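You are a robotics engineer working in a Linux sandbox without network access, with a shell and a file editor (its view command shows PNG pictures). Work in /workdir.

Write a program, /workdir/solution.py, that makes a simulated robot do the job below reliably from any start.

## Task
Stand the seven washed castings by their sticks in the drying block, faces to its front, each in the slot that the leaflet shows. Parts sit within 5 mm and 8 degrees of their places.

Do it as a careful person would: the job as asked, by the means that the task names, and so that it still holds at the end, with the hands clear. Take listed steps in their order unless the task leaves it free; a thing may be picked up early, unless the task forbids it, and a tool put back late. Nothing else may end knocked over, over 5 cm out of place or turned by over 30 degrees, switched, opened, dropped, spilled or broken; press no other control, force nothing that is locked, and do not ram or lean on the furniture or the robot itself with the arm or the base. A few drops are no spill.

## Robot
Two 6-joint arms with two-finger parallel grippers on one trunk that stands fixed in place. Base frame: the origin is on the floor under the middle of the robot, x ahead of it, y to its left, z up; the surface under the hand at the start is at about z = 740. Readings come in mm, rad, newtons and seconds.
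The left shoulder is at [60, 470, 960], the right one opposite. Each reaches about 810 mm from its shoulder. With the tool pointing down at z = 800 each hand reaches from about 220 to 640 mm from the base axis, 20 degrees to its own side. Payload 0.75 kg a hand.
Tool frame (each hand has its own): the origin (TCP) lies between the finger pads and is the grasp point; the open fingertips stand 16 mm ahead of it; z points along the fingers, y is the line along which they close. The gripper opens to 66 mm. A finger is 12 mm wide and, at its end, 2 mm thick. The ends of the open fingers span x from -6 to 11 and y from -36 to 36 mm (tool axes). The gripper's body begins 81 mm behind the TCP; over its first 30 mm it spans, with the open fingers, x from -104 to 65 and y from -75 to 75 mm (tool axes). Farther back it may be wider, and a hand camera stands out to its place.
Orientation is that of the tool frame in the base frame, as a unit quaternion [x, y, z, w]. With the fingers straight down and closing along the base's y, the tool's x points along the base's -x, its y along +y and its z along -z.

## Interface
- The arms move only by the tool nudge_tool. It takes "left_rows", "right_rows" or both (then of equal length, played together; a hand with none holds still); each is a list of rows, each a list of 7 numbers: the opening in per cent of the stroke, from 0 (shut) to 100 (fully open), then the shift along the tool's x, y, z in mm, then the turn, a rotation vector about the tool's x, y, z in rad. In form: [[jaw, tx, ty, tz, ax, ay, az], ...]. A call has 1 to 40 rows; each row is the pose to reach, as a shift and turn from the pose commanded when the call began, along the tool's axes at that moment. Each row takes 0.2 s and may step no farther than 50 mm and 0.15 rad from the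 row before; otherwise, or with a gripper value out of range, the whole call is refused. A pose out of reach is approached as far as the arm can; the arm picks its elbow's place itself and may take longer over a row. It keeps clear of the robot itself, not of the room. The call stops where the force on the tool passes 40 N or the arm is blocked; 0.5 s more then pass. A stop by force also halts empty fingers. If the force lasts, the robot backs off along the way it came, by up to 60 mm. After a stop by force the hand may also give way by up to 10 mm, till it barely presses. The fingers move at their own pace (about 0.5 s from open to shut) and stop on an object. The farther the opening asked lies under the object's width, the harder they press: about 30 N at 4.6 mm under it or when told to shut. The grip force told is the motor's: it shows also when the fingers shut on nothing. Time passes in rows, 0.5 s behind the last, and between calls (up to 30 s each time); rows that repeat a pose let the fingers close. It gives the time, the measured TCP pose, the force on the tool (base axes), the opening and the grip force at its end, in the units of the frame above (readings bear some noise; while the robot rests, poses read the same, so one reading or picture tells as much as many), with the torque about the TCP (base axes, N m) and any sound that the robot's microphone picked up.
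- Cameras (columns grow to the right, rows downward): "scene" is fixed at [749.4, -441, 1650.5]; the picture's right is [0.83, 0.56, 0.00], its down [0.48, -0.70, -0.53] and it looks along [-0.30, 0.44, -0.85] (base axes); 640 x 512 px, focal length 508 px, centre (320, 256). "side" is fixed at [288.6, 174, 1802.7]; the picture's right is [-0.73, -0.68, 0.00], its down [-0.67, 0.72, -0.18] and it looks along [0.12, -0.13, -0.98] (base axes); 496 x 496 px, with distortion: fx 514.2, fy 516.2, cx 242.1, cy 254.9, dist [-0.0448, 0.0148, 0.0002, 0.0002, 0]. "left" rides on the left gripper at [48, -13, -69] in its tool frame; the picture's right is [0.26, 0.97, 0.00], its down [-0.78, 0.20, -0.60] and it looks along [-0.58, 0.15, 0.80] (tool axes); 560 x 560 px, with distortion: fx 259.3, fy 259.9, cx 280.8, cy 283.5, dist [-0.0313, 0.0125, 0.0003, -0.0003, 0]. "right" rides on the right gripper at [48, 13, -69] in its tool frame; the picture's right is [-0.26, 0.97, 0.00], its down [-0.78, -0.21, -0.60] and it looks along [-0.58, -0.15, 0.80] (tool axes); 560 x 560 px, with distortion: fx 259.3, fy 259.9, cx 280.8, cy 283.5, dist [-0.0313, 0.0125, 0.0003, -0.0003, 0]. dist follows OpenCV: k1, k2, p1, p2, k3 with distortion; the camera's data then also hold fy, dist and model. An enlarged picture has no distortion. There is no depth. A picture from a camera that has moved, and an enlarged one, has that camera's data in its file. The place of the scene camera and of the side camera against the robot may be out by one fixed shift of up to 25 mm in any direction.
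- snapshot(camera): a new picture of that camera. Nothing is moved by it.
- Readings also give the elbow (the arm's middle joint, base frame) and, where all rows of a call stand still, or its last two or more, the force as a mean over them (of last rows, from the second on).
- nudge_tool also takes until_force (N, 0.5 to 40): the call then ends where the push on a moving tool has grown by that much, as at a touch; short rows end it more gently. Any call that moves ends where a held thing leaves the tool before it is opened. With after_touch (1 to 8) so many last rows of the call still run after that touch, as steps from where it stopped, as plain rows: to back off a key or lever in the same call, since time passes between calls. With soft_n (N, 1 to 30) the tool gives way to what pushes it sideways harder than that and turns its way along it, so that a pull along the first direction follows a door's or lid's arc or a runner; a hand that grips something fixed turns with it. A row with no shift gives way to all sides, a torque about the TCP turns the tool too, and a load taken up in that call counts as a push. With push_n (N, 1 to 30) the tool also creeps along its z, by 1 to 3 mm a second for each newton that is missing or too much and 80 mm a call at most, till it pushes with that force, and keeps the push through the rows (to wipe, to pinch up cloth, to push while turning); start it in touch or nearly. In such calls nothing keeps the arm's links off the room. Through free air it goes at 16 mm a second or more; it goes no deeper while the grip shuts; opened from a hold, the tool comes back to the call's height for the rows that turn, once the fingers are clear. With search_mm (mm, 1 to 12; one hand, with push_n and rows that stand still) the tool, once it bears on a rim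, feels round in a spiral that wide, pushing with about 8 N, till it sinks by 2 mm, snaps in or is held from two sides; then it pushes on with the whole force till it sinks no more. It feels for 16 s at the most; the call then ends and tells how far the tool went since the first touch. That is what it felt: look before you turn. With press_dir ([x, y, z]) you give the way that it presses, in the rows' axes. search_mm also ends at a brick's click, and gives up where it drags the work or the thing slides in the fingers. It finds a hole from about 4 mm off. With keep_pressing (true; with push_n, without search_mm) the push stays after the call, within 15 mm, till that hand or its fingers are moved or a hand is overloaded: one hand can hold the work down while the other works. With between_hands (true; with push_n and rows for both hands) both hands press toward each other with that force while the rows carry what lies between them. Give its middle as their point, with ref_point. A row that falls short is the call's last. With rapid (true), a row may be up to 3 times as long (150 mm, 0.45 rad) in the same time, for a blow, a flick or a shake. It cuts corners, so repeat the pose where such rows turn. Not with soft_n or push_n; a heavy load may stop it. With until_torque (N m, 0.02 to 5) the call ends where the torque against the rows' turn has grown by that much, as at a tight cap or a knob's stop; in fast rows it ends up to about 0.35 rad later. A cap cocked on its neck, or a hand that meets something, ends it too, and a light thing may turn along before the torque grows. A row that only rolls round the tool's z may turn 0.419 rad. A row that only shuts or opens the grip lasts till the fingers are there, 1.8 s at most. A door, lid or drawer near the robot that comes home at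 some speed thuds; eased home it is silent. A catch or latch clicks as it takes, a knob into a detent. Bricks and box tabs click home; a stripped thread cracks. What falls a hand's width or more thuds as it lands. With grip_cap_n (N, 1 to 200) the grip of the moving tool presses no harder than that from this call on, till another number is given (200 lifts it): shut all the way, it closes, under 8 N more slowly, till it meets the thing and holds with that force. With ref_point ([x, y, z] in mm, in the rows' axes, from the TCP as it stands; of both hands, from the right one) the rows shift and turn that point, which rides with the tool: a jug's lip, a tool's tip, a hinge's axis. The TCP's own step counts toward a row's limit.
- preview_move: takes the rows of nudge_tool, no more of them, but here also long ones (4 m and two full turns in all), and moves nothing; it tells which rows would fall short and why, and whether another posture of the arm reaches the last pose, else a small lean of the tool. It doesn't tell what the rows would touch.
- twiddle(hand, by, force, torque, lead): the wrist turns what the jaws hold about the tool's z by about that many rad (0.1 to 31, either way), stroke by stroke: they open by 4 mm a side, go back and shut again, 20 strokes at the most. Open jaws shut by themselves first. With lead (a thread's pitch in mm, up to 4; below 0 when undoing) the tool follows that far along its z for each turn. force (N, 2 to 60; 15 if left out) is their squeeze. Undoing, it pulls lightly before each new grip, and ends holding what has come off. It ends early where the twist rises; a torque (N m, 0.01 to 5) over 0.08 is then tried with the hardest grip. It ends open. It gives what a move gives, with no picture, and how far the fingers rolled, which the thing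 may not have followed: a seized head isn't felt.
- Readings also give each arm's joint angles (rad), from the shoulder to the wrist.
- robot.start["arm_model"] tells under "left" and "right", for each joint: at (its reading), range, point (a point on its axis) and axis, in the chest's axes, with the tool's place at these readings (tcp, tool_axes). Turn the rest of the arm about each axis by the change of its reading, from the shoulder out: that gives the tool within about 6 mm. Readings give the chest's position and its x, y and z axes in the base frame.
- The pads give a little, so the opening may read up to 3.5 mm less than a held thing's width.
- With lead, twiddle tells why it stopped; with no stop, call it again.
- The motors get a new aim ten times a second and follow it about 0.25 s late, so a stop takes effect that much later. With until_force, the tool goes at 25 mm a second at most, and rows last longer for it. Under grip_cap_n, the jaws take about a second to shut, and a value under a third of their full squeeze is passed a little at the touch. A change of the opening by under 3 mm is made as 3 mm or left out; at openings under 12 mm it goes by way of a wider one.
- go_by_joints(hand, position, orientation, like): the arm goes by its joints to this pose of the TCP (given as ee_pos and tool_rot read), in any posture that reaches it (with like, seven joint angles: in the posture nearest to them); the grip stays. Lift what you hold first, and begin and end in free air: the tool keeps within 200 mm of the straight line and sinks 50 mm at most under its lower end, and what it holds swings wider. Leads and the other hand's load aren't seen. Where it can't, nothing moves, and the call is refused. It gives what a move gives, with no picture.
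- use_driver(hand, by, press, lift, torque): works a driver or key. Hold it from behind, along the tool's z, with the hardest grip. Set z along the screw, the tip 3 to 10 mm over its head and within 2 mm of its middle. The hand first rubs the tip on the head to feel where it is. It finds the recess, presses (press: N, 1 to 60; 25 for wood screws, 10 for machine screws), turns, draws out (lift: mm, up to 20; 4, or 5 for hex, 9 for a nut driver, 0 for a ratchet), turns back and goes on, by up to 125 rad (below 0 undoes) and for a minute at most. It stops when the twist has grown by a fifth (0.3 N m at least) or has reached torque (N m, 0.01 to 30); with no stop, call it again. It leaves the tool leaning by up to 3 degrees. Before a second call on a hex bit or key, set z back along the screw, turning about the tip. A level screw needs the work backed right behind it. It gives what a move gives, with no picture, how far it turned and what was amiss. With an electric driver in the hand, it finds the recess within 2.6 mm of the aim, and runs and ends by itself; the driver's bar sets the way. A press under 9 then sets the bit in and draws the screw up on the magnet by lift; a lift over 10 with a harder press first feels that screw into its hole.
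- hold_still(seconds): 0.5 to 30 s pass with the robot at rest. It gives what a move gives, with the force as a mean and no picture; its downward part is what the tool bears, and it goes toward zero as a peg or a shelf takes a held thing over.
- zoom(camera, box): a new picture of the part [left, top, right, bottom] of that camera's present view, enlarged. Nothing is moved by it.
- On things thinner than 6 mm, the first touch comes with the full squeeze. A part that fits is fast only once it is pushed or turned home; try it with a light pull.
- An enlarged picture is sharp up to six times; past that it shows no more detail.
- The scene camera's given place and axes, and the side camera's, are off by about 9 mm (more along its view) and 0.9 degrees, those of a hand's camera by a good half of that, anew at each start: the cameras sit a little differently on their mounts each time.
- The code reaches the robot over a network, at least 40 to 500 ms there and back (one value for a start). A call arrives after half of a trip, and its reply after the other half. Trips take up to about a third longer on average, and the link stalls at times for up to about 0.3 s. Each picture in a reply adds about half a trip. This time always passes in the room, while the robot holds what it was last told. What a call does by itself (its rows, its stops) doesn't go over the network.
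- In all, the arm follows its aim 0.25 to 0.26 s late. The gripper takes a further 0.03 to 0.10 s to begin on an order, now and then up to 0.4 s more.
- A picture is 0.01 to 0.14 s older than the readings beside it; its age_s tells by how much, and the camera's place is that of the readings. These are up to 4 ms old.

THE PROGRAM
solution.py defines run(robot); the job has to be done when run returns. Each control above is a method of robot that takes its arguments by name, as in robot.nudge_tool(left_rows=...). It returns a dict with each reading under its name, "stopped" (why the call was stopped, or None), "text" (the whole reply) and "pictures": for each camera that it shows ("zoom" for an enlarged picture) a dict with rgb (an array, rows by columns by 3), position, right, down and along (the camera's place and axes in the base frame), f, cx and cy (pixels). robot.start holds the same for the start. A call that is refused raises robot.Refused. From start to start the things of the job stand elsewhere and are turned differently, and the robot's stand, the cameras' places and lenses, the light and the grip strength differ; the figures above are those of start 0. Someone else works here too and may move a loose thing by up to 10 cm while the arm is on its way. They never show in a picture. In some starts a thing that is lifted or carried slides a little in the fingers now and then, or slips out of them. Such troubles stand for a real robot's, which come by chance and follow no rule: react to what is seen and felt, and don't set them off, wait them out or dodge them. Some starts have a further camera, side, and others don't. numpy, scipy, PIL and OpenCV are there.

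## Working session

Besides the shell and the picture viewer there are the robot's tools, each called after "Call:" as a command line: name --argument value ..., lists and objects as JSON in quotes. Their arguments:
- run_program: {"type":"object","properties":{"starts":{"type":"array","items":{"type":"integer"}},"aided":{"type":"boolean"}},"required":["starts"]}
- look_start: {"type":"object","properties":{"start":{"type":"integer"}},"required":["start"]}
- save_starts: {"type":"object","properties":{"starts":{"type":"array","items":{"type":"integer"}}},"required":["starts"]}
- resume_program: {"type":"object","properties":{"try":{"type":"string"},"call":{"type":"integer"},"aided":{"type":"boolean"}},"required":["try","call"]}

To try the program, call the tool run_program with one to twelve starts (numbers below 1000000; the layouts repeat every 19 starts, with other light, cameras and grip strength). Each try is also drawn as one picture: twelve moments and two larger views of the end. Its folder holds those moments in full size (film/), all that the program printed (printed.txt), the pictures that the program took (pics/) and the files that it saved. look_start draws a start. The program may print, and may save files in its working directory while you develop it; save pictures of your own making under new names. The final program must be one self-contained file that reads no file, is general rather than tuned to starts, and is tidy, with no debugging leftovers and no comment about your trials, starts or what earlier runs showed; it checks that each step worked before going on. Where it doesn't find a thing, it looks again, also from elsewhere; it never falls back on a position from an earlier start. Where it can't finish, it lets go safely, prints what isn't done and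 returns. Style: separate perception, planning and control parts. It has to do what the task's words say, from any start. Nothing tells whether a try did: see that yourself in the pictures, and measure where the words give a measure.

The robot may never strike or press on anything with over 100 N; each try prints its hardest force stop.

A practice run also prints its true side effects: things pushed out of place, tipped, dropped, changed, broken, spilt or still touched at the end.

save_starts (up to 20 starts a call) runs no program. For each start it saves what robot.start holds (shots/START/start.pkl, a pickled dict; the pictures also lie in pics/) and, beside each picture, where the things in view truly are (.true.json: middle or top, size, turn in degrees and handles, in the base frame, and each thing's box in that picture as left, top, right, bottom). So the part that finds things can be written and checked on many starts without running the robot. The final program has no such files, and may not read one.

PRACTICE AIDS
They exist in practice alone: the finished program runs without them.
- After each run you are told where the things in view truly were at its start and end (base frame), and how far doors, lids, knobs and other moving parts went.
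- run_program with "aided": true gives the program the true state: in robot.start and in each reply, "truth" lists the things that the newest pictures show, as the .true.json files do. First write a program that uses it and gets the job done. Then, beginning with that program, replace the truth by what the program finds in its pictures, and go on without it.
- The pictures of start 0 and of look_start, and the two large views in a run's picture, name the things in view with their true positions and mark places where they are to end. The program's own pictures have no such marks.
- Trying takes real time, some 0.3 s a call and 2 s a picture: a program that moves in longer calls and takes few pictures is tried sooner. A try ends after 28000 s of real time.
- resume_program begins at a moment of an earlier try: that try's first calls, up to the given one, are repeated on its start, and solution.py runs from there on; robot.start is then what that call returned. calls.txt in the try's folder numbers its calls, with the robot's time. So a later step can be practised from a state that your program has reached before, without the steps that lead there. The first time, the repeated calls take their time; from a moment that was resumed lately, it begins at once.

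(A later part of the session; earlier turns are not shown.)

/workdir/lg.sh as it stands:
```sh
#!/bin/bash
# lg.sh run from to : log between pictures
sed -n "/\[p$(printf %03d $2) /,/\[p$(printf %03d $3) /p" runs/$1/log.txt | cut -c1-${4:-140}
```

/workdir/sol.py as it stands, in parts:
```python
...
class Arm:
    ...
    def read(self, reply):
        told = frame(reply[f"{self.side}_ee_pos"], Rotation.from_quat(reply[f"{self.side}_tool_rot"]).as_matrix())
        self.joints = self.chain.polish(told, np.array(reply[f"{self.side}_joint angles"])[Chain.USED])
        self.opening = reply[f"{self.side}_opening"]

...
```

Call:
run_program --starts '[133,134,135,136,137,138,139,140,141,142,143,148]'

```text
start 133: the program ran to its end; ended at 1422 s after 659 calls; force stops 0; side effects: none; picture: runs/028_start133/film.png
truly, at the start (base frame, mm): drying block middle [493.0, -5.0, 771.0], turned -90.0 degrees; washed stone portal middle [429.0, 390.0, 764.0], turned -90.0 degrees; washed brick portal middle [426.0, 260.0, 764.0], turned -90.0 degrees; washed bridge face middle [426.0, -282.0, 764.0], turned -90.0 degrees; washed left-hand stone wall middle [377.0, -87.0, 764.0], turned -90.0 degrees; washed right-hand stone wall middle [433.0, -413.0, 764.0], turned -90.0 degrees; washed left-hand brick wall middle [377.0, 123.0, 764.0], turned -90.0 degrees; washed right-hand brick wall middle [377.0, 12.0, 764.0], turned -90.0 degrees; long work board middle [425.0, -5.0, 750.0], turned -90.0 degrees
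truly, at the end (base frame, mm): drying block middle [494.0, -5.0, 771.0], turned -90.0 degrees; washed stone portal middle [466.0, 119.0, 827.0], turned -90.0 degrees; washed brick portal middle [467.0, 7.0, 824.0], turned -90.0 degrees; washed bridge face middle [467.0, -122.0, 824.0], turned -90.0 degrees; washed left-hand stone wall middle [510.0, 131.0, 831.0], turned -90.0 degrees; washed right-hand stone wall middle [510.0, 39.0, 831.0], turned -90.0 degrees; washed left-hand brick wall middle [510.0, -49.0, 831.0], turned -90.0 degrees; washed right-hand brick wall middle [510.0, -141.0, 831.0], turned -90.0 degrees; red lead middle [621.0, 624.0, 742.0]; white lead middle [621.0, 658.0, 742.0]; yellow lead middle [669.0, 607.0, 742.0]
44 moved in hand 0 9 0
44 the left-hand stone wall has moved in the fingers
72 moved in hand 0 2 0
79 moved in hand 0 5 0
79 the left-hand brick wall has moved in the fingers
108 moved in hand 0 -3 0
113 moved in hand 0 2 0
120 moved in hand 3 -7 6
127 moved in hand 1 -2 6
161 moved in hand -30 105 -10
163 moved in hand -2 1 -10
164 the left arm can't reach that far
164 the left arm can't reach that far
All seven castings stand in their slots.

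start 134: the program ran to its end; ended at 739 s after 371 calls; force stops 0; side effects: none; picture: runs/028_start134/film.png
truly, at the start (base frame, mm): drying block middle [493.0, -55.0, 771.0], turned -90.0 degrees; washed stone portal middle [428.0, 340.0, 764.0], turned -90.0 degrees; washed brick portal middle [426.0, 210.0, 764.0], turned -90.0 degrees; washed bridge face middle [426.0, -332.0, 764.0], turned -90.0 degrees; washed left-hand stone wall middle [377.0, -137.0, 764.0], turned -90.0 degrees; washed right-hand stone wall middle [433.0, -463.0, 764.0], turned -90.0 degrees; washed left-hand brick wall middle [377.0, 73.0, 764.0], turned -90.0 degrees; washed right-hand brick wall middle [377.0, -38.0, 764.0], turned -90.0 degrees; long work board middle [425.0, -55.0, 750.0], turned -90.0 degrees; yellow plug middle [390.0, 558.0, 746.0], turned -91.0 degrees
truly, at the end (base frame, mm): drying block middle [494.0, -55.0, 771.0], turned -90.0 degrees; washed stone portal middle [467.0, 70.0, 827.0], turned -90.0 degrees; washed brick portal middle [467.0, -43.0, 824.0], turned -90.0 degrees; washed bridge face middle [467.0, -172.0, 824.0], turned -90.0 degrees; washed left-hand stone wall middle [510.0, 82.0, 831.0], turned -90.0 degrees; washed right-hand stone wall middle [510.0, -11.0, 831.0], turned -90.0 degrees; washed left-hand brick wall middle [510.0, -99.0, 831.0], turned -90.0 degrees; washed right-hand brick wall middle [511.0, -191.0, 831.0], turned -90.0 degrees; red lead middle [621.0, 574.0, 742.0]; white lead middle [621.0, 608.0, 742.0]; long work board middle [425.0, -55.0, 750.0], turned -90.0 degrees; yellow lead middle [669.0, 557.0, 742.0]; green lead middle [621.0, 642.0, 742.0]; blue lead middle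 [669.0, 591.0, 742.0]
All seven castings stand in their slots.

start 135: the program ran to its end; ended at 902 s after 503 calls; force stops 0; side effects: none; picture: runs/028_start135/film.png
truly, at the start (base frame, mm): drying block middle [443.0, -55.0, 771.0], turned -90.0 degrees; washed stone portal middle [379.0, 340.0, 764.0], turned -90.0 degrees; washed brick portal middle [376.0, 210.0, 764.0], turned -90.0 degrees; washed bridge face middle [376.0, -332.0, 764.0], turned -90.0 degrees; washed left-hand stone wall middle [327.0, -137.0, 764.0], turned -90.0 degrees; washed right-hand stone wall middle [383.0, -463.0, 764.0], turned -90.0 degrees; washed left-hand brick wall middle [327.0, 73.0, 764.0], turned -90.0 degrees; washed right-hand brick wall middle [327.0, -38.0, 764.0], turned -90.0 degrees; long work board middle [375.0, -55.0, 750.0], turned -90.0 degrees; drying leaflet middle [656.0, -99.0, 873.0], turned -78.0 degrees
truly, at the end (base frame, mm): drying block middle [443.0, -55.0, 771.0], turned -90.0 degrees; washed stone portal middle [416.0, 70.0, 827.0], turned -90.0 degrees; washed brick portal middle [416.0, -43.0, 824.0], turned -91.0 degrees; washed bridge face middle [416.0, -173.0, 824.0], turned -90.0 degrees; washed left-hand stone wall middle [460.0, 81.0, 831.0], turned -90.0 degrees; washed right-hand stone wall middle [459.0, -12.0, 831.0], turned -90.0 degrees; washed left-hand brick wall middle [459.0, -99.0, 831.0], turned -90.0 degrees; washed right-hand brick wall middle [459.0, -191.0, 831.0], turned -90.0 degrees; yellow plug middle [341.0, 558.0, 746.0], turned -91.0 degrees; red plug middle [293.0, 575.0, 746.0], turned -91.0 degrees; blue plug middle [341.0, 592.0, 746.0], turned -91.0 degrees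; white plug middle [293.0, 609.0, 746.0], turned -91.0 degrees; black plug middle [341.0, 626.0, 746.0], turned -91.0 degrees; red lead middle [571.0, 574.0, 742.0]; white lead middle [571.0, 608.0, 742.0]; yellow lead middle [619.0, 557.0, 742.0]
32 moved in hand 0 2 0
32 the right-hand stone wall has moved in the fingers
34 moved in hand 0 2 0
91 moved in hand 0 2 0
91 the brick portal has moved in the fingers
93 moved in hand 0 2 0
127 the left arm was stopped: stopped in row 5 (left hand): the held
All seven castings stand in their slots.

start 136: the program ran to its end; ended at 1542 s after 780 calls; force stops 0; side effects: none; picture: runs/028_start136/film.png
truly, at the start (base frame, mm): drying block middle [445.0, -3.0, 771.0], turned -91.0 degrees; washed stone portal middle [385.0, 393.0, 764.0], turned -91.0 degrees; washed brick portal middle [381.0, 263.0, 764.0], turned -91.0 degrees; washed bridge face middle [374.0, -279.0, 764.0], turned -91.0 degrees; washed left-hand stone wall middle [328.0, -83.0, 764.0], turned -91.0 degrees; washed right-hand stone wall middle [380.0, -410.0, 764.0], turned -91.0 degrees; washed left-hand brick wall middle [330.0, 127.0, 764.0], turned -91.0 degrees; washed right-hand brick wall middle [329.0, 16.0, 764.0], turned -91.0 degrees; long work board middle [377.0, -2.0, 750.0], turned -91.0 degrees
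truly, at the end (base frame, mm): drying block middle [444.0, -3.0, 771.0], turned -91.0 degrees; washed stone portal middle [418.0, 122.0, 827.0], turned -91.0 degrees; washed brick portal middle [418.0, 9.0, 824.0], turned -91.0 degrees; washed bridge face middle [416.0, -120.0, 824.0], turned -91.0 degrees; washed left-hand stone wall middle [462.0, 133.0, 831.0], turned -91.0 degrees; washed right-hand stone wall middle [461.0, 41.0, 831.0], turned -91.0 degrees; washed left-hand brick wall middle [460.0, -47.0, 831.0], turned -91.0 degrees; washed right-hand brick wall middle [460.0, -139.0, 831.0], turned -91.0 degrees; red lead middle [571.0, 624.0, 742.0]; white lead middle [571.0, 658.0, 742.0]; yellow lead middle [619.0, 607.0, 742.0]; blue lead middle [619.0, 641.0, 742.0]; green lead middle [571.0, 692.0, 742.0]
23 moved in hand 0 3 0
23 the left-hand brick wall has moved in the fingers
43 moved in hand 0 6 0
43 the left-hand brick wall has moved in the fingers
72 moved in hand 0 11 0
72 the right-hand brick wall has moved in the fingers
74 moved in hand 0 7 0
94 the right-hand brick wall has moved in the fingers
95 moved in hand 1 9 0
96 moved in hand 0 6 0
131 the left-hand stone wall has moved in the fingers
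133 moved in hand 8 -2 -6
158 the fingers missed the left-hand stone wall's stick
174 moved in hand 0 7 0
190 moved in hand -10 61 0
197 moved in hand 0 3 0
197 the brick portal has moved in the fingers
234 moved in hand 0 3 0
All seven castings stand in their slots.

start 137: the program ran to its end; ended at 976 s after 528 calls; force stops 0; side effects: none; picture: runs/028_start137/film.png
truly, at the start (base frame, mm): drying block middle [443.0, -5.0, 771.0], turned -90.0 degrees; washed stone portal middle [379.0, 390.0, 764.0], turned -90.0 degrees; washed brick portal middle [376.0, 260.0, 764.0], turned -90.0 degrees; washed bridge face middle [376.0, -282.0, 764.0], turned -90.0 degrees; washed left-hand stone wall middle [327.0, -87.0, 764.0], turned -90.0 degrees; washed right-hand stone wall middle [383.0, -413.0, 764.0], turned -90.0 degrees; washed left-hand brick wall middle [327.0, 123.0, 764.0], turned -90.0 degrees; washed right-hand brick wall middle [327.0, 12.0, 764.0], turned -90.0 degrees; long work board middle [375.0, -5.0, 750.0], turned -90.0 degrees
truly, at the end (base frame, mm): drying block middle [443.0, -5.0, 771.0], turned -90.0 degrees; washed stone portal middle [416.0, 120.0, 827.0], turned -90.0 degrees; washed brick portal middle [416.0, 7.0, 824.0], turned -90.0 degrees; washed bridge face middle [416.0, -123.0, 824.0], turned -90.0 degrees; washed left-hand stone wall middle [460.0, 132.0, 831.0], turned -90.0 degrees; washed right-hand stone wall middle [460.0, 38.0, 831.0], turned -90.0 degrees; washed left-hand brick wall middle [460.0, -49.0, 831.0], turned -90.0 degrees; washed right-hand brick wall middle [460.0, -142.0, 831.0], turned -90.0 degrees; yellow plug middle [341.0, 608.0, 746.0], turned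 -91.0 degrees; red plug middle [293.0, 625.0, 746.0], turned -91.0 degrees; blue plug middle [341.0, 642.0, 746.0], turned -91.0 degrees; white plug middle [293.0, 659.0, 746.0], turned -91.0 degrees; black plug middle [341.0, 676.0, 746.0], turned -91.0 degrees; green plug middle [293.0, 693.0, 746.0], turned -91.0 degrees; red lead middle [571.0, 624.0, 742.0]; white lead middle [571.0, 658.0, 742.0]
22 moved in hand 0 3 0
38 moved in hand 0 5 0
38 the right-hand brick wall has moved in the fingers
40 moved in hand 4 -1 2
93 moved in hand 6 1 0
93 the brick portal has moved in the fingers
113 moved in hand 0 6 0
113 the bridge face has moved in the fingers
All seven castings stand in their slots.

start 138: the program ran to its end; ended at 1229 s after 647 calls; force stops 0; side effects: none; picture: runs/028_start138/film.png
truly, at the start (base frame, mm): drying block middle [492.0, -56.0, 771.0], turned -89.0 degrees; washed stone portal middle [420.0, 338.0, 764.0], turned -89.0 degrees; washed brick portal middle [419.0, 208.0, 764.0], turned -89.0 degrees; washed bridge face middle [431.0, -334.0, 764.0], turned -89.0 degrees; washed left-hand stone wall middle [378.0, -140.0, 764.0], turned -89.0 degrees; washed right-hand stone wall middle [440.0, -465.0, 764.0], turned -89.0 degrees; washed left-hand brick wall middle [373.0, 70.0, 764.0], turned -89.0 degrees; washed right-hand brick wall middle [376.0, -41.0, 764.0], turned -89.0 degrees; long work board middle [424.0, -57.0, 750.0], turned -89.0 degrees; drying leaflet middle [732.0, 44.0, 873.0], turned -90.0 degrees
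truly, at the end (base frame, mm): drying block middle [492.0, -56.0, 771.0], turned -89.0 degrees; washed stone portal middle [463.0, 69.0, 827.0], turned -89.0 degrees; washed brick portal middle [465.0, -46.0, 824.0], turned -89.0 degrees; washed bridge face middle [468.0, -174.0, 824.0], turned -89.0 degrees; washed left-hand stone wall middle [506.0, 81.0, 831.0], turned -89.0 degrees; washed right-hand stone wall middle [508.0, -11.0, 831.0], turned -89.0 degrees; washed left-hand brick wall middle [510.0, -100.0, 831.0], turned -89.0 degrees; washed right-hand brick wall middle [512.0, -191.0, 831.0], turned -89.0 degrees; yellow plug middle [390.0, 558.0, 746.0], turned -91.0 degrees; red plug middle [342.0, 575.0, 746.0], turned -91.0 degrees; blue plug middle [390.0, 592.0, 746.0], turned -91.0 degrees; white plug middle [342.0, 609.0, 746.0], turned -91.0 degrees; black plug middle [390.0, 626.0, 746.0], turned -91.0 degrees; green plug middle [342.0, 643.0, 746.0], turned -91.0 degrees; red lead middle [621.0, 574.0, 742.0]; long work board middle [424.0, -57.0, 750.0], turned -89.0 degrees
47 moved in hand 0 5 0
47 the left-hand brick wall has moved in the fingers
49 moved in hand 2 -1 0
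67 moved in hand 0 8 0
89 moved in hand -7 48 0
105 moved in hand 0 4 0
105 the brick portal has moved in the fingers
125 moved in hand 0 2 0
125 the brick portal has moved in the fingers
155 moved in hand 6 -3 0
155 the brick portal has moved in the fingers
156 moved in hand 0 5 0
All seven castings stand in their slots.

start 139: the program ran to its end; ended at 1207 s after 605 calls; force stops 0; side effects: none; picture: runs/028_start139/film.png
truly, at the start (base frame, mm): drying block middle [493.0, 45.0, 771.0], turned -90.0 degrees; washed stone portal middle [429.0, 440.0, 764.0], turned -90.0 degrees; washed brick portal middle [426.0, 310.0, 764.0], turned -90.0 degrees; washed bridge face middle [426.0, -232.0, 764.0], turned -90.0 degrees; washed left-hand stone wall middle [377.0, -37.0, 764.0], turned -90.0 degrees; washed right-hand stone wall middle [433.0, -363.0, 764.0], turned -90.0 degrees; washed left-hand brick wall middle [377.0, 173.0, 764.0], turned -90.0 degrees; washed right-hand brick wall middle [377.0, 62.0, 764.0], turned -90.0 degrees; long work board middle [425.0, 45.0, 750.0], turned -90.0 degrees
truly, at the end (base frame, mm): drying block middle [493.0, 45.0, 771.0], turned -90.0 degrees; washed stone portal middle [466.0, 170.0, 827.0], turned -90.0 degrees; washed brick portal middle [467.0, 57.0, 824.0], turned -90.0 degrees; washed bridge face middle [466.0, -73.0, 824.0], turned -90.0 degrees; washed left-hand stone wall middle [510.0, 181.0, 831.0], turned -90.0 degrees; washed right-hand stone wall middle [510.0, 89.0, 831.0], turned -90.0 degrees; washed left-hand brick wall middle [510.0, 1.0, 831.0], turned -90.0 degrees; washed right-hand brick wall middle [510.0, -91.0, 831.0], turned -90.0 degrees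; yellow plug middle [391.0, 658.0, 746.0], turned -91.0 degrees; red plug middle [343.0, 675.0, 746.0], turned -91.0 degrees; blue plug middle [391.0, 692.0, 746.0], turned -91.0 degrees; white plug middle [343.0, 709.0, 746.0], turned -91.0 degrees; black plug middle [391.0, 726.0, 746.0], turned -91.0 degrees; green plug middle [343.0, 743.0, 746.0], turned -91.0 degrees; long work board middle [425.0, 45.0, 750.0], turned -90.0 degrees
31 moved in hand 0 2 0
47 moved in hand 0 2 0
53 moved in hand 3 0 2
60 moved in hand 1 -3 0
67 moved in hand 0 2 0
67 the right-hand brick wall has moved in the fingers
98 replan
116 the left arm was stopped: stopped in row 7 (left hand): the held
148 replan
All seven castings stand in their slots.

start 140: the program ran to its end; ended at 696 s after 381 calls; force stops 0; side effects: none; picture: runs/028_start140/film.png
truly, at the start (base frame, mm): drying block middle [493.0, 45.0, 771.0], turned -90.0 degrees; washed stone portal middle [429.0, 440.0, 764.0], turned -90.0 degrees; washed brick portal middle [426.0, 310.0, 764.0], turned -90.0 degrees; washed bridge face middle [426.0, -232.0, 764.0], turned -90.0 degrees; washed left-hand stone wall middle [377.0, -37.0, 764.0], turned -90.0 degrees; washed right-hand stone wall middle [433.0, -363.0, 764.0], turned -90.0 degrees; washed left-hand brick wall middle [377.0, 173.0, 764.0], turned -90.0 degrees; washed right-hand brick wall middle [377.0, 62.0, 764.0], turned -90.0 degrees; long work board middle [425.0, 45.0, 750.0], turned -90.0 degrees; yellow plug middle [391.0, 658.0, 746.0], turned -91.0 degrees; red plug middle [343.0, 675.0, 746.0], turned -91.0 degrees; blue plug middle [391.0, 692.0, 746.0], turned -91.0 degrees; red lead middle [621.0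, 674.0, 742.0]; white plug middle [343.0, 709.0, 746.0], turned -91.0 degrees; black plug middle [391.0, 726.0, 746.0], turned -91.0 degrees; yellow lead middle [669.0, 657.0, 742.0]
truly, at the end (base frame, mm): drying block middle [493.0, 45.0, 771.0], turned -90.0 degrees; washed stone portal middle [466.0, 170.0, 827.0], turned -90.0 degrees; washed brick portal middle [467.0, 57.0, 824.0], turned -90.0 degrees; washed bridge face middle [467.0, -72.0, 824.0], turned -90.0 degrees; washed left-hand stone wall middle [510.0, 181.0, 831.0], turned -90.0 degrees; washed right-hand stone wall middle [510.0, 89.0, 831.0], turned -90.0 degrees; washed left-hand brick wall middle [510.0, 1.0, 831.0], turned -90.0 degrees; washed right-hand brick wall middle [510.0, -91.0, 831.0], turned -90.0 degrees; yellow plug middle [391.0, 658.0, 746.0], turned -91.0 degrees; red plug middle [343.0, 675.0, 746.0], turned -91.0 degrees; blue plug middle [391.0, 692.0, 746.0], turned -91.0 degrees; white plug middle [343.0, 709.0, 746.0], turned -91.0 degrees; black plug middle [391.0, 726.0, 746.0], turned -91.0 degrees; green plug middle [343.0, 743.0, 746.0], turned -91.0 degrees; long work board middle [425.0, 45.0, 750.0], turned -90.0 degrees
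31 moved in hand 0 3 0
46 moved in hand 0 2 0
All seven castings stand in their slots.

start 141: the program ran to its end; ended at 712 s after 336 calls; force stops 0; side effects: none; picture: runs/028_start141/film.png
truly, at the start (base frame, mm): drying block middle [443.0, -5.0, 771.0], turned -90.0 degrees; washed stone portal middle [378.0, 390.0, 764.0], turned -90.0 degrees; washed brick portal middle [376.0, 260.0, 764.0], turned -90.0 degrees; washed bridge face middle [376.0, -282.0, 764.0], turned -90.0 degrees; washed left-hand stone wall middle [327.0, -87.0, 764.0], turned -90.0 degrees; washed right-hand stone wall middle [383.0, -413.0, 764.0], turned -90.0 degrees; washed left-hand brick wall middle [327.0, 123.0, 764.0], turned -90.0 degrees; washed right-hand brick wall middle [327.0, 12.0, 764.0], turned -90.0 degrees; long work board middle [375.0, -5.0, 750.0], turned -90.0 degrees; drying leaflet middle [653.0, -103.0, 873.0], turned -81.0 degrees; yellow plug middle [340.0, 608.0, 746.0], turned -91.0 degrees; red lead middle [571.0, 624.0, 742.0]; yellow lead middle [619.0, 607.0, 742.0]; blue plug middle [340.0, 642.0, 746.0], turned -91.0 degrees; red plug middle [292.0, 625.0, 746.0], turned -91.0 degrees
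truly, at the end (base frame, mm): drying block middle [443.0, -5.0, 771.0], turned -90.0 degrees; washed stone portal middle [416.0, 119.0, 827.0], turned -90.0 degrees; washed brick portal middle [416.0, 7.0, 824.0], turned -90.0 degrees; washed bridge face middle [416.0, -122.0, 824.0], turned -90.0 degrees; washed left-hand stone wall middle [460.0, 131.0, 831.0], turned -90.0 degrees; washed right-hand stone wall middle [460.0, 38.0, 831.0], turned -90.0 degrees; washed left-hand brick wall middle [460.0, -48.0, 831.0], turned -90.0 degrees; washed right-hand brick wall middle [460.0, -142.0, 831.0], turned -90.0 degrees; yellow plug middle [340.0, 608.0, 746.0], turned -91.0 degrees; red plug middle [292.0, 625.0, 746.0], turned -91.0 degrees; blue plug middle [340.0, 642.0, 746.0], turned -91.0 degrees; white plug middle [292.0, 659.0, 746.0], turned -91.0 degrees; black plug middle [340.0, 676.0, 746.0], turned -91.0 degrees; green plug middle [292.0, 693.0, 746.0], turned -91.0 degrees; red lead middle [571.0, 624.0, 742.0]; white lead middle [571.0, 658.0, 742.0]
All seven castings stand in their slots.

start 142: the program ran to its end; ended at 973 s after 486 calls; force stops 0; side effects: none; picture: runs/028_start142/film.png
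truly, at the start (base frame, mm): drying block middle [441.0, -2.0, 771.0], turned -86.0 degrees; washed stone portal middle [352.0, 389.0, 764.0], turned -86.0 degrees; washed brick portal middle [357.0, 259.0, 764.0], turned -86.0 degrees; washed bridge face middle [391.0, -282.0, 764.0], turned -86.0 degrees; washed left-hand stone wall middle [330.0, -91.0, 764.0], turned -86.0 degrees; washed right-hand stone wall middle [406.0, -413.0, 764.0], turned -86.0 degrees; washed left-hand brick wall middle [317.0, 119.0, 764.0], turned -86.0 degrees; washed right-hand brick wall middle [324.0, 8.0, 764.0], turned -86.0 degrees; long work board middle [373.0, -6.0, 750.0], turned -86.0 degrees
truly, at the end (base frame, mm): drying block middle [441.0, -2.0, 771.0], turned -87.0 degrees; washed stone portal middle [407.0, 121.0, 827.0], turned -87.0 degrees; washed brick portal middle [414.0, 9.0, 824.0], turned -87.0 degrees; washed bridge face middle [422.0, -120.0, 824.0], turned -87.0 degrees; washed left-hand stone wall middle [450.0, 136.0, 831.0], turned -87.0 degrees; washed right-hand stone wall middle [455.0, 44.0, 831.0], turned -87.0 degrees; washed left-hand brick wall middle [460.0, -44.0, 831.0], turned -86.0 degrees; washed right-hand brick wall middle [466.0, -137.0, 831.0], turned -87.0 degrees; red lead middle [571.0, 624.0, 742.0]; white lead middle [571.0, 658.0, 742.0]; yellow lead middle [619.0, 607.0, 742.0]; blue lead middle [619.0, 641.0, 742.0]; green lead middle [571.0, 692.0, 742.0]
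32 moved in hand -6 39 4
41 stall
42 the right-hand brick wall has moved in the fingers
44 moved in hand 13 -4 2
45 moved in hand 0 2 2
74 replan
115 moved in hand 0 16 -1
115 the stone portal has moved in the fingers
118 moved in hand 4 -13 -4
All seven castings stand in their slots.

start 143: the program ran to its end; ended at 1328 s after 647 calls; force stops 0; side effects: none; picture: runs/028_start143/film.png
truly, at the start (base frame, mm): drying block middle [443.0, 45.0, 771.0], turned -90.0 degrees; washed stone portal middle [379.0, 440.0, 764.0], turned -90.0 degrees; washed brick portal middle [376.0, 310.0, 764.0], turned -90.0 degrees; washed bridge face middle [376.0, -232.0, 764.0], turned -90.0 degrees; washed left-hand stone wall middle [327.0, -37.0, 764.0], turned -90.0 degrees; washed right-hand stone wall middle [383.0, -363.0, 764.0], turned -90.0 degrees; washed left-hand brick wall middle [327.0, 173.0, 764.0], turned -90.0 degrees; washed right-hand brick wall middle [327.0, 62.0, 764.0], turned -90.0 degrees; long work board middle [375.0, 45.0, 750.0], turned -90.0 degrees
truly, at the end (base frame, mm): drying block middle [443.0, 45.0, 771.0], turned -90.0 degrees; washed stone portal middle [416.0, 170.0, 827.0], turned -90.0 degrees; washed brick portal middle [417.0, 57.0, 824.0], turned -90.0 degrees; washed bridge face middle [417.0, -72.0, 824.0], turned -90.0 degrees; washed left-hand stone wall middle [460.0, 181.0, 831.0], turned -90.0 degrees; washed right-hand stone wall middle [460.0, 89.0, 831.0], turned -90.0 degrees; washed left-hand brick wall middle [460.0, 1.0, 831.0], turned -90.0 degrees; washed right-hand brick wall middle [460.0, -91.0, 831.0], turned -90.0 degrees; yellow plug middle [341.0, 658.0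, 746.0], turned -91.0 degrees; red plug middle [293.0, 675.0, 746.0], turned -91.0 degrees; blue plug middle [341.0, 692.0, 746.0], turned -91.0 degrees; white plug middle [293.0, 709.0, 746.0], turned -91.0 degrees; black plug middle [341.0, 726.0, 746.0], turned -91.0 degrees; green plug middle [293.0, 743.0, 746.0], turned -91.0 degrees; long work board middle [375.0, 45.0, 750.0], turned -90.0 degrees; red lead middle [571.0, 674.0, 742.0]
23 moved in hand 0 4 0
23 the left-hand brick wall has moved in the fingers
41 the left arm was stopped: stopped in row 8 (left hand): the held
54 replan
74 moved in hand 0 4 0
74 the right-hand brick wall has moved in the fingers
76 moved in hand 0 4 0
99 replan
118 moved in hand 0 -3 0
119 moved in hand 0 3 0
125 moved in hand 0 9 0
125 the left-hand brick wall has moved in the fingers
143 the right arm was stopped: stopped in row 8 (right hand): the he
All seven castings stand in their slots.

start 148: the program ran to its end; ended at 987 s after 488 calls; force stops 0; side effects: none; picture: runs/028_start148/film.png
truly, at the start (base frame, mm): drying block middle [543.0, -2.0, 771.0], turned -89.0 degrees; washed stone portal middle [469.0, 391.0, 764.0], turned -89.0 degrees; washed brick portal middle [469.0, 261.0, 764.0], turned -89.0 degrees; washed bridge face middle [483.0, -281.0, 764.0], turned -89.0 degrees; washed left-hand stone wall middle [429.0, -87.0, 764.0], turned -89.0 degrees; washed right-hand stone wall middle [493.0, -412.0, 764.0], turned -89.0 degrees; washed left-hand brick wall middle [424.0, 123.0, 764.0], turned -89.0 degrees; washed right-hand brick wall middle [427.0, 12.0, 764.0], turned -89.0 degrees; long work board middle [475.0, -4.0, 750.0], turned -89.0 degrees
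truly, at the end (base frame, mm): drying block middle [543.0, -2.0, 771.0], turned -88.0 degrees; washed stone portal middle [513.0, 121.0, 827.0], turned -88.0 degrees; washed brick portal middle [517.0, 9.0, 824.0], turned -88.0 degrees; washed bridge face middle [520.0, -121.0, 824.0], turned -88.0 degrees; washed left-hand stone wall middle [556.0, 135.0, 831.0], turned -88.0 degrees; washed right-hand stone wall middle [559.0, 42.0, 831.0], turned -89.0 degrees; washed left-hand brick wall middle [561.0, -46.0, 831.0], turned -88.0 degrees; washed right-hand brick wall middle [564.0, -138.0, 831.0], turned -89.0 degrees
49 moved in hand 0 2 0
50 moved in hand 0 -2 0
65 moved in hand -21 69 0
67 moved in hand 6 -2 0
114 moved in hand 0 2 0
All seven castings stand in their slots.
```

```bash
cd /workdir; for r in 023 025 027 028; do for d in runs/${r}_start*; do echo -n "${d#runs/*start}:$(grep -c '^MOVE' $d/log.txt)/$(grep -c 'EVENT moved in hand' $d/log.txt)/$(grep -c 'left the tool' $d/log.txt | awk '{print $1/2}')/$(grep -c 'EVENT stall' $d/log.txt) "; done; echo; done; ./lg.sh 028_start133 158 166 150 | grep -v "miss \[.*turn"
```

```text
103:11/6/0/0 105:12/5/1/0 110:13/1/0/1 111:8/0/0/0 112:8/0/0/0 113:13/3/0/1 114:15/0/0/0 115:14/11/2/0 116:9/1/0/0 117:5/2/0/0 118:5/6/0/1 119:9/0/0/0 
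103:12/1/2/0 120:17/8/1/3 121:0/0/0/0 122:10/3/0/0 123:13/7/0/2 124:14/1/3/0 125:8/0/0/0 126:12/3/0/2 127:10/3/0/0 128:20/11/1/5 129:14/2/0/2 130:8/0/0/0 
131:16/3/3/0 132:9/2/0/0 133:20/4/2/0 
133:17/9/0/0 134:9/0/0/0 135:12/4/1/0 136:18/11/0/0 137:12/5/0/0 138:15/8/0/0 139:18/5/1/0 140:10/2/0/0 141:8/0/0/0 142:12/5/0/1 143:18/6/2/0 148:14/5/0/0 
  [p158 left f=259 tcp [  0.2 394.8 782.7]]
learn left [ 0.1   0.05 -0.07 -0.17 -0.06  0.03] 1 [0.78 0.78 0.41 0.32 0.4  0.15]
fit casting [-56.7 395.  761. ] [-0.   0.  -0.1] [array([0.05, 0.96])]
  t=1191.0 left tcp [ -1.2 394.9 772.1] o 23.9 F [0.1, -0.3, 1.8] e [-2  4  5  0  0 -1]  
  t=1193.2 left tcp [ -5.3 400.2 778. ] o 23.9 F [4.4, -1.4, -3.4] e [  1  38   5   3 -11  -8]  
  t=1195.3 left tcp [ -1.7 395.3 770.6] o 23.9 F [-3.9, 1.2, 0.9] e [-2  4 14 -5  5  3]  
pick miss [-1.11  0.3   1.3 ]
  t=1196.6 left tcp [ -1.1 395.5 768.3] o 23.9 F [-4.2, 0.3, 1.1] e [-3  7 11 -5  1  3]  
bow to -1.0
  t=1199.6 left tcp [  0.1 394.2 768.1] o 9.5 F [-4.8, 0.3, 1.4] e [-2  8  8 -1 -2  3]  
  t=1200.9 left tcp [  0.7 393.9 767.6] o 8.9 F [3.1, 0.4, 5.4] e [-1  8  9 -1 -7  4]  
  [p159 left f=618 tcp [  0.5 394.  767.4]]
held [ 0.78 -0.14  0.   -0.    0.    0.58  0.07] [0.88 1.  ] True
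  t=1204.1 left tcp [  0.5 394.  785.9] o 8.9 F [3.2, 0.2, -3.3] e [ -1  39  11   0 -11  -4]  
  t=1207.4 left tcp [ -0.7 394.6 877.3] o 8.9 F [0.4, -0.1, -2.4] e [-2 40 14  0 -4 -3]  
  [p160 left f=624 tcp [ -0.8 394.7 877.4]]
held [ 0.   -0.21  0.   -0.03  7.71 -0.79  0.6 ] [0.74 0.  ] True
  [p161 left f=259 tcp [ -0.6 394.7 877.7]]
search held [-80. -12.] [20.  0.] 173
search held [-80. -10.] [21.   0.5] 221
EVENT moved in hand -30 105 -10
lay down [-52. 370. 761.] -80.0 [14.65 29.83 -3.93] [-19.07 367.09 823.75]
  t=1217.3 left tcp [ -1.8 394.8 906.2] o 8.9 F [0.7, 0.8, -3.4] e [ -1  33  21  -1 -10  -5]  
  t=1223.5 left tcp [-44.9 373.7 932.7] o 8.9 F [3.6, -1.8, -1.0] e [ -5  24   5 -15  -9  17]  
  [p162 left f=1540 tcp [-45.8 373.9 933.1]]
held [ 0.    0.11 -0.    0.    0.11 -0.33 -0.05] [0.   0.96] True
  [p163 left f=259 tcp [-45.9 374.  933. ]]
search held [-80. -12.] [20.  0.] 190
search held [-81. -10.] [19.  -0.5] 217
EVENT moved in hand -2 1 -10
  [p164 left f=475 tcp [-46.5 374.4 933.1]]
learn left [ 2.19 -0.52 -0.16 -0.16 -0.34  0.33] 1 [0.86 1.89 1.21 0.27 0.28 0.28]
  t=1237.5 left tcp [-17.3 368.1 855.6] o 8.9 F [-1.9, 0.8, 1.8] e [-1  0 15 -1 -5  2]  
  t=1241.4 left tcp [-18.1 365.3 827.1] o 8.9 F [-0.2, 0.6, 2.4] e [ 4  6  7 -9  4 11]  
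  t=1242.7 left tcp [-19.1 366.  823.6] o 8.7 F [-0.3, 0.1, 1.0] e [  3   6   7 -11   5  15]  
bow to 0.2
  t=1244.1 left tcp [-18.6 365.2 824.2] o 8.7 F [-0.6, 0.4, 0.7] e [-2 14 10 -9 -3 12]  
  t=1245.6 left tcp [-18.6 365.4 824.5] o 23.8 F [0.2, 1.2, 0.1] e [ 0 13  9  0 -1  4]  
  t=1248.3 left tcp [-41.4 363.9 843.1] o 23.8 F [1.8, -2.2, -4.6] e [-4 27  3 -9  2  7]  
EVENT the left arm can't reach that far
  t=1249.7 left tcp [-41.7 364.  843.1] o 23.8 F [2.5, -1.2, -3.9] e [-3 26  4 -9  2  7]  
  t=1253.6 left tcp [-41.6 363.5 875.7] o 23.8 F [0.5, -0.7, -2.7] e [-2 22 11  9 -3 -8]  
EVENT the left arm can't reach that far
  t=1254.9 left tcp [-41.3 363.2 875.9] o 23.8 F [-0.6, -0.1, -3.3] e [  1  23   9  17   0 -14]  
  t=1259.1 left tcp [-41.3 361.8 908.5] o 23.8 F [0.0, -0.2, -3.7] e [-1 22 12  7  0  0]  
  t=1262.0 left tcp [-71.4 361.4 933.2] o 23.8 F [3.9, -1.4, -1.1] e [-6 20  1  8 -9 -7]  
  t=1268.3 left tcp [-73.6 407.7 970.4] o 23.8 F [-2.0, 0.5, -1.3] e [ 7  1 12 -7 -5  4]  
  t=1270.7 left tcp [-50.1 378.9 940.2] o 65.9 F [-3.3, 1.0, -1.2] e [-2  0 14 -5 -7  2]  
  [p165 left f=475 tcp [-50.  378.6 940.3]]
learn left [-1.95  0.13  0.07 -0.2  -0.02 -0.26] 0 [1.27 1.7  0.56 0.36 0.28 0.09]
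  [p166 left f=259 tcp [-51.4 378.1 940.7]]
```

```bash
cd /workdir && ./lg.sh 028_start136 128 136 130 | grep -v "miss \[.*turn" | head -40; echo ......; ./lg.sh 028_start136 156 160 150 | grep -v "miss \[.*turn" | head -32
```

```text
  [p128 left f=698 tcp [-59.3  19.4 881.5]]
held [ 0.   -0.31 -0.   -0.04  1.43 -0.36  0.05] [1. 1.] True
  t=740.5 left tcp [ 26.7 135.2 875.9] o 8.8 F [0.4, -0.5, 0.6] e [-2  1 -1  9 -9 -7]  
  [p129 left f=698 tcp [ 26.2 135.1 876. ]]
held [ 0.   -0.29 -0.    0.    1.42 -0.31  0.03] [1. 1.] True
  [p130 left f=259 tcp [ 26.1 135.1 875.9]]
block marks [4.61 0.5  2.3 ] 3.9088068
block shares [0.95 0.99 0.98]
learn left [ 4.77 -0.62  1.61 -0.17 -0.22  0.48] 3 [0.12 0.24 0.21 0.05 0.08 0.08]
  t=744.8 left tcp [ 82.9 133.9 858.5] o 8.8 F [-2.2, 3.6, 2.2] e [ 2  2 13  7 -2 -5]  
  [p131 left f=605 tcp [ 82.4 133.6 859. ]]
held [-0.01 -0.3   0.    0.06  6.3   0.4  -0.17] [0.97 0.18] True
EVENT the left-hand stone wall has moved in the fingers
  t=747.9 left tcp [ 83.5 133.1 893. ] o 8.8 F [0.7, -1.8, -3.2] e [-1 44  8 -1  0  2]  
  t=750.1 left tcp [ 53.6 132.7 918.7] o 8.8 F [2.4, -4.6, -4.0] e [-2 43 -1  0 -6  8]  
  t=757.2 left tcp [-70.  132.5 899.2] o 8.8 F [-2.7, 3.4, -0.9] e [ 4  5 12 -6 -4  1]  
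  [p132 left f=698 tcp [-69.9 132.2 899.4]]
held [-0.01 -0.39  0.01  0.07  8.03  0.43 -0.16] [1.   0.28] True
  [p133 left f=259 tcp [-69.8 132.1 899.4]]
search held [ 25. -12.] [58.  2.] 151
search held [27. -6.] [59.   1.5] 147
EVENT moved in hand 8 -2 -6
lay down [-117.  120.  761.] 26.666666666666664 [0. 0. 0.] [-52.17 119.1  769.6 ]
  t=763.6 left tcp [-68.9 131.6 899.4] o 8.8 F [1.5, -2.3, 0.4] e [-1 27  3 -1 -1 -3]  
  t=765.9 left tcp [-81.  118.4 879.5] o 8.8 F [-4.8, 5.1, 0.7] e [ 0  5 15 -2 -6 -4]  
  [p134 left f=632 tcp [-81.1 118.2 879.6]]
held [ 0.01 -0.32 -0.    0.31 -0.15 -0.11  0.1 ] [0.83 0.98] True
  [p135 left f=475 tcp [-81.1 118.2 879.6]]
learn left [-4.6  -0.13 -1.5   0.58  0.2  -0.18] 1 [4.06 1.13 0.6  0.26 1.11 0.06]
  t=770.0 left tcp [-50.8 119.6 799.4] o 8.8 F [-3.9, 4.6, 1.8] e [ 1 11  6 -2  8  2]  
  t=772.6 left tcp [-51.4 119.7 773.4] o 8.8 F [-1.7, 1.8, 1.8] e [-3  8 -2 -4  9  4]  
  t=773.8 left tcp [-50.8 118.8 771.4] o 8.8 F [1.5, -0.7, 4.9] e [-3  1  0 -2 -2  4]  
  t=775.0 left tcp [-51.4 119.3 769.8] o 8.8 F [-1.8, 3.3, 4.4] e [-2 -1  1 -3 -3 -2]  
bow to 0.5
  t=776.3 left tcp [-51.9 119.7 770.1] o 8.8 F [-1.6, 1.8, -0.5] e [-1 31  3  0  4 -2]  
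  t=777.6 left tcp [-51.8 119.6 770.2] o 23.8 F [1.4, -1.3, -1.3] e [ 1 30  4 -3  2  3]  
  t=779.8 left tcp [-50.2 117.4 790. ] o 23.8 F [4.3, -5.1, -2.7] e [-1 48 -1 -3 -7  5]  
  t=782.8 left tcp [-103.   120.2  880. ] o 23.8 F [5.6, -5.0, -1.8] e [-2 41  4 -7 -8 -2]  
  t=786.6 left tcp [-38.7 402.8 969.1] o 23.8 F [4.7, -1.8, 1.6] e [ 0 30 -3  2  5 -4]  
  t=788.9 left tcp [-11.3 379.5 970.6] o 65.8 F [-4.1, 1.6, -0.6] e [-2  2 10  0 -2  0]  
......
  [p156 right f=259 tcp [ 30.9  47.8 849. ]]
standing [ 0.15  0.67  1.63 -0.62 -3.49  2.63] 1.0
MOVE 0 left 50 25 None
  t=889.0 right tcp [ -31.2 -398.6  970.1] o 23.8 F [2.2, 1.1, -3.5] e [ 1 28 11  0 -4  2]  
  t=892.8 left tcp [-110.6  117.8  879.3] o 24.2 F [-3.4, 3.8, -0.2] e [-2  4 11 -6 -4 -1]  
  t=895.4 left tcp [-74.6 117.7 814.9] o 24.2 F [-4.5, 3.8, 2.7] e [ 3  5  8 -3  6  0]  
  [p157 left f=259 tcp [-74.7 117.8 814.7]]
learn left [-0.57 -0.08 -7.18  1.25 -0.07 -0.04] 4 [1.43 0.6  0.28 0.14 0.56 0.12]
fit casting [-118.5  122.5  761. ] [0.  0.  0.3] [array([0.81, 0.57])]
  t=898.1 left tcp [-62.4 123.6 782.4] o 24.2 F [-4.5, 4.9, 1.6] e [ 3  6 10 -7  6  3]  
  [p158 left f=259 tcp [-62.2 123.2 782.4]]
learn left [-0.97 -1.14  6.96 -1.17 -0.37 -0.1 ] 42 [1.27 0.44 0.23 0.14 0.6  0.07]
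fit casting [-118.7  122.4  761. ] [ 0.  -0.   0.1] [array([0.8 , 0.49])]
  t=900.8 left tcp [-61.7 121.7 772.8] o 24.2 F [-0.5, 0.5, 2.3] e [-2  4  4 -3  0 -1]  
  t=902.9 left tcp [-67.1 125.3 775.8] o 24.2 F [4.3, -3.7, -3.0] e [-3 47  0  2 -7 -6]  
  t=904.9 left tcp [-63.5 123.1 770.9] o 24.2 F [-3.2, 3.8, 0.7] e [ 4  3 10 -8  7  6]  
pick miss [-0.89  0.63  1.58]
  t=906.1 left tcp [-63.2 122.6 768.8] o 24.2 F [-3.5, 3.7, 1.6] e [ 3  5  9 -6  2  5]  
bow to -0.5
  t=909.1 left tcp [-62.6 122.5 768.5] o 0.0 F [-1.4, 2.4, 3.9] e [ 1  7  6 -1  3  0]  
  t=910.3 left tcp [-62.6 122.4 768.5] o 0.0 F [-2.0, 3.0, 3.1] e [ 1  7  6 -1  4  0]  
EVENT the fingers missed the left-hand stone wall's stick
  t=912.5 left tcp [-62.9 122.6 768.8] o 24.0 F [-1.6, 1.0, 0.7] e [ 0  9  3 -1 10 -1]  
  t=915.0 left tcp [-64.1 123.6 800. ] o 24.0 F [0.7, -0.1, -2.8] e [ 0 51  8  1  2 -5]  
  t=917.3 left tcp [-93.2 121.4 825.4] o 24.0 F [4.0, -4.4, -2.0] e [-2 45 -5 -5  0 -1]  
  t=922.2 left tcp [-41.7 403.5 968.2] o 24.0 F [3.9, -1.5, -0.6] e [ 4 28  0 -1 -2  2]  
  t=924.2 left tcp [-48.3 379.3 939.6] o 66.0 F [0.1, 0.1, 2.6] e [-3  0  0 -5 -2 -1]  
  [p159 left f=475 tcp [-48.7 379.4 939.7]]
learn left [-1.71  0.2   3.17 -0.81 -0.65 -0.2 ] 3 [0.91 1.49 0.56 0.3  0.2  0.08]
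  [p160 left f=259 tcp [-49.5 377.6 943.3]]
```

```bash
cd /workdir && cat > t33.py <<'E'
import glob,re,sys,numpy as np
n=0
for f in sorted(sum((glob.glob(f'runs/{r}_start*/log.txt') for r in sys.argv[1:]),[])):
    L=open(f).read().split('\n'); seen={'left':0,'right':0}
    for i,l in enumerate(L):
        if l.startswith('learn'):
            m=re.match(r'learn (\w+) \[(.*?)\] (\d+) \[(.*?)\]',l); s=np.array(m[2].split(),float); n+=1; seen[m[1]]+=1
            prev=next(x for x in L[i::-1] if x.startswith('  [p'))
            if int(m[3])>12 or (seen[m[1]]>4 and abs(s[2])>5.5): print(f[5:17],prev.strip(),s,m[3],'block' if L[i-1].startswith('block') else '')
print(n)
E
python t33.py 025 027 028; cat src/34_board.py
```

```text
025_start103 [p080 right f=259 tcp [ -67.7 -425.2  823.4]] [  0.24  -1.66  -2.58 -13.39   0.32   0.8 ] 406 
025_start120 [p083 right f=475 tcp [ -85.8 -109.2  880.3]] [ -0.91   6.33 -11.99  -3.24   1.46  -0.16] 4 
025_start120 [p233 right f=259 tcp [ -14.5 -116.1  878.2]] [ 4.04  3.24  6.61  0.43 -0.32 -0.13] 5 block
025_start120 [p252 right f=475 tcp [ -10.  -380.4  971. ]] [-4.09 -0.69 -6.39 -1.13  1.07 -0.58] 3 
025_start129 [p065 right f=259 tcp [  -5.2 -404.9  784.4]] [-9.88  0.17  0.13 -0.08 -0.04  0.04] 80 
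028_start133 [p105 right f=259 tcp [ -12.5 -405.4  783. ]] [-9.65 -0.33  0.18  0.16  0.12  0.04] 71 
028_start134 [p033 right f=259 tcp [ 26.8  44.9 875.7]] [ 3.4   1.13  6.65  0.62 -0.08 -0.61] 3 block
028_start136 [p157 left f=259 tcp [-74.7 117.8 814.7]] [-0.57 -0.08 -7.18  1.25 -0.07 -0.04] 4 
028_start136 [p158 left f=259 tcp [-62.2 123.2 782.4]] [-0.97 -1.14  6.96 -1.17 -0.37 -0.1 ] 42 
028_start140 [p059 right f=259 tcp [  -6.5 -403.6  784.2]] [-9.65 -0.09  0.35  0.03  0.03 -0.05] 114 
028_start148 [p061 right f=259 tcp [-79.6 -51.3 816.1]] [ 0.49  1.54 -6.01  0.78 -1.77  0.23] 10 
028_start148 [p062 right f=259 tcp [-63.9 -47.9 784.6]] [-0.99  0.23  5.24 -0.76  0.45 -0.22] 58 
2023
# ---- the camera's pose, from the grid on the board ----

def mat_mask(view):
    tone = cv2.GaussianBlur(view.tone, (0, 0), 1.1)
    return (np.hypot(tone[..., 1], tone[..., 2]) < 0.085) & (tone[..., 0] > -0.9) & (view.clear > 0.99)


def grid_points(view, mask):
    """Points on thin bright lines: their rays, the normals of the planes through those lines, their strengths."""
    sigma = float(np.clip(0.7 * view.focal[0] / (view.pose[2, 3] - BOARD_Z), 1.1, 3.0))
    grey = np.log(view.rgb.mean(axis=2) + 8)
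    gx, gy, xx, xy, yy = (ndimage.gaussian_filter(grey, sigma, order=order)
                          for order in ((0, 1), (1, 0), (0, 2), (1, 1), (2, 0)))
    spread = np.hypot((xx - yy) / 2, xy)
    across, lengthwise = spread - (xx + yy) / 2, spread + (xx + yy) / 2
    angle = 0.5 * np.arctan2(*(ndimage.gaussian_filter(part, 1.5 * sigma) for part in (-2 * xy, yy - xx)))
    normal = np.stack([np.cos(angle), np.sin(angle)], axis=-1)
    offset = (gx * normal[..., 0] + gy * normal[..., 1]) / np.maximum(across, 1e-9)
    keep = (ndimage.binary_erosion(mask, iterations=int(2 * sigma) + 1) & (np.abs(offset) < 0.55)
            & (across * sigma ** 2 > 0.004) & (np.abs(lengthwise) < 0.5 * across))
    normal = normal[keep]
    pixels, ways = np.argwhere(keep)[:, ::-1] + offset[keep][:, None] * normal, normal[:, ::-1] * (-1, 1)
    around = np.array([0, -3, 3])[:, None, None, None] * normal + np.arange(-4, 5, 2)[:, None, None] * ways
    middle, *sides = np.median(view.sample(ndimage.gaussian_filter(grey, 0.7 * sigma), pixels + sigma * around), axis=1)
    strength = middle - np.maximum(*sides)
    if (strength > 0.01).sum() < 200:
        return None
    rays = view.rays(pixels)
    planes = unit(np.cross(rays, view.rays(pixels + ways)))
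    spots = on_plane(view.pose, rays, BOARD_Z)
    strength *= np.linalg.norm(spots - view.pose[:3, 3], axis=1) < 1.8 * (view.pose[2, 3] - BOARD_Z)
    strength *= np.abs(spots[:, 0]) < BOARD_HALF[0] - 14
    best = np.argsort(-strength)[:min(6000, (strength > max(0.01, 0.2 * np.percentile(strength, 90))).sum())]
    return (rays[best], planes[best], strength[best]) if len(best) >= 200 else None


def fit_grid(camera, doubt, rays, planes):
    """Fit the grid to points on its lines; None if it doesn't fit.

    Gives the camera's pose up to whole squares, that pose's covariance, and for each point its axis, the number of
    its line and whether it is on that line.
    """
    index = np.arange(len(rays))
    normals, sights = planes @ camera[:3, :3].T, unit(rays) @ camera[:3, :3].T
    runs = np.argmin(np.abs(normals[:, :2]), axis=1)
    axis = 1 - runs

    def slants(angles):
        rotation = turn(angles).T
        return (normals @ rotation)[index, runs] / np.sqrt(1 - (sights @ rotation)[index, runs] ** 2)

    def squares(change):
        spots = on_plane(nudged(camera, change), rays, BOARD_Z)[index, axis]
        return (spots - GRID_ORIGIN[axis]) / GRID_PITCH

    def phases(free, chosen):
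        waves = chosen * np.exp(2j * np.pi * squares(np.r_[0, 0, free]))
        return np.array([waves[axis == 0].sum(), waves[axis == 1].sum()]) / chosen.sum()

    def discord(free, chosen):
        return free @ np.linalg.solve(doubt[2:, 2:], free) / 2 - 40 * np.abs(phases(free, chosen)).sum()

    def misses(change):
        return ((squares(change) + 0.5) % 1 - 0.5) * GRID_PITCH

    angles = settle(slants, np.zeros(3), doubt[3:, 3:] / 15, 0.03)[0]
    straight = np.abs(slants(angles)) < 0.2
    if straight.sum() < 150:
        return None
    spots = on_plane(camera, rays, BOARD_Z)
    distance = np.linalg.norm(spots - np.median(spots[straight], axis=0), axis=1)
    inner = straight & (distance <= np.percentile(distance[straight], 40))
    heights = np.arange(-0.2, 0.2, 0.004) * (camera[2, 3] - BOARD_Z)
    free = min((np.r_[height, angles] for height in heights), key=lambda free: discord(free, inner))
    for chosen in (inner, straight):
        simplex = np.vstack([free, free + np.diag([1.5, *np.full(3, 0.4 * DEG)])])
        free = minimize(discord, free, args=(chosen,), method="Nelder-Mead",
                        options=dict(initial_simplex=simplex, xatol=0.1, fatol=0.01)).x
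    change = np.r_[-np.angle(phases(free, straight)) / (2 * np.pi) * GRID_PITCH, free]
    good = straight & (np.abs(misses(change)) < 1.2)
    if good.mean() < 0.45 or min(good[axis == 0].sum(), good[axis == 1].sum()) < 60:
        return None
    fit = least_squares(lambda change: misses(change)[good], change, loss="cauchy", f_scale=0.5,
                        x_scale=[1] * 3 + [0.01] * 3)
    spread = np.linalg.pinv(fit.jac.T @ fit.jac) * 0.35 ** 2 * good.sum() / 40
    return nudged(camera, fit.x), spread, axis, np.round(squares(fit.x)).astype(int), good


def board_landmarks():
    """Pairs of points, one on the mat and one just off it, along the board's rim and the rails."""
    points, ways = along_line(rectangle((0, 0), BOARD_HALF), 8)
    outward = ways[:, ::-1] * (1, -1)
    on_mat, off_mat = [at_height(points - 4 * outward, BOARD_Z)], [at_height(points + 7 * outward, BOARD_Z)]
    for outline in rail_outlines():
        points, ways = along_line(outline, 4)
        outward = ways[:, ::-1] * (1, -1)
        on_mat.append(at_height(points + 9 * outward, RAIL_Z))
        off_mat.append(at_height(points - 4 * outward, RAIL_Z))
    return np.vstack(on_mat), np.vstack(off_mat)


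def locate_on_board(view, doubt):
    """The camera's pose from the mat's grid, and its covariance; or None.  doubt is that of the view's own pose.

    The bold lines, the board's rim and the rails tell which square is which.
    """
    mask = mat_mask(view)
    lines = grid_points(view, mask)
    fit = lines and fit_grid(view.pose, doubt + spread_of(1.0, 0.3 * DEG), *lines[:2])
    if fit is None:
        return None
    strength, (camera, spread, axis, line, good) = lines[2], fit
    stray = 4 + 1.5 * np.sqrt(np.diag(doubt)[:2].max())
    bold = np.zeros((2, BOLD_EVERY))
    for a, k in itertools.product(range(2), range(BOLD_EVERY)):
        chosen = good & (axis == a) & ((line + k) % BOLD_EVERY == 0)
        if chosen.sum() > 15:
            bold[a, k] = np.log(np.median(strength[chosen]) / np.median(strength[good & (axis == a)]))
    on_mat, off_mat = board_landmarks()
    mat = mask.astype(np.float32)
    other = view.clear * (1 - mat)

    def stepped(steps):
        return shifted(camera, GRID_PITCH * np.r_[steps, 0])

    def score(steps):
        moved = view.at(stepped(steps))
        on, off = moved.project(on_mat), moved.project(off_mat)
        agreement = (view.sample(mat, on) * view.sample(other, off) - view.sample(mat, off)).sum()
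        boldness = bold[0, steps[0] % BOLD_EVERY] + bold[1, steps[1] % BOLD_EVERY]
        strayed = np.linalg.norm(moved.pose[:2, 3] - view.pose[:2, 3]) / stray
        return agreement / 12 + 15 * boldness - strayed ** 2 / 2

    reach = int(3 * stray / GRID_PITCH) + 1
    return stepped(max(itertools.product(range(-reach, reach + 1), repeat=2), key=score)), spread
```

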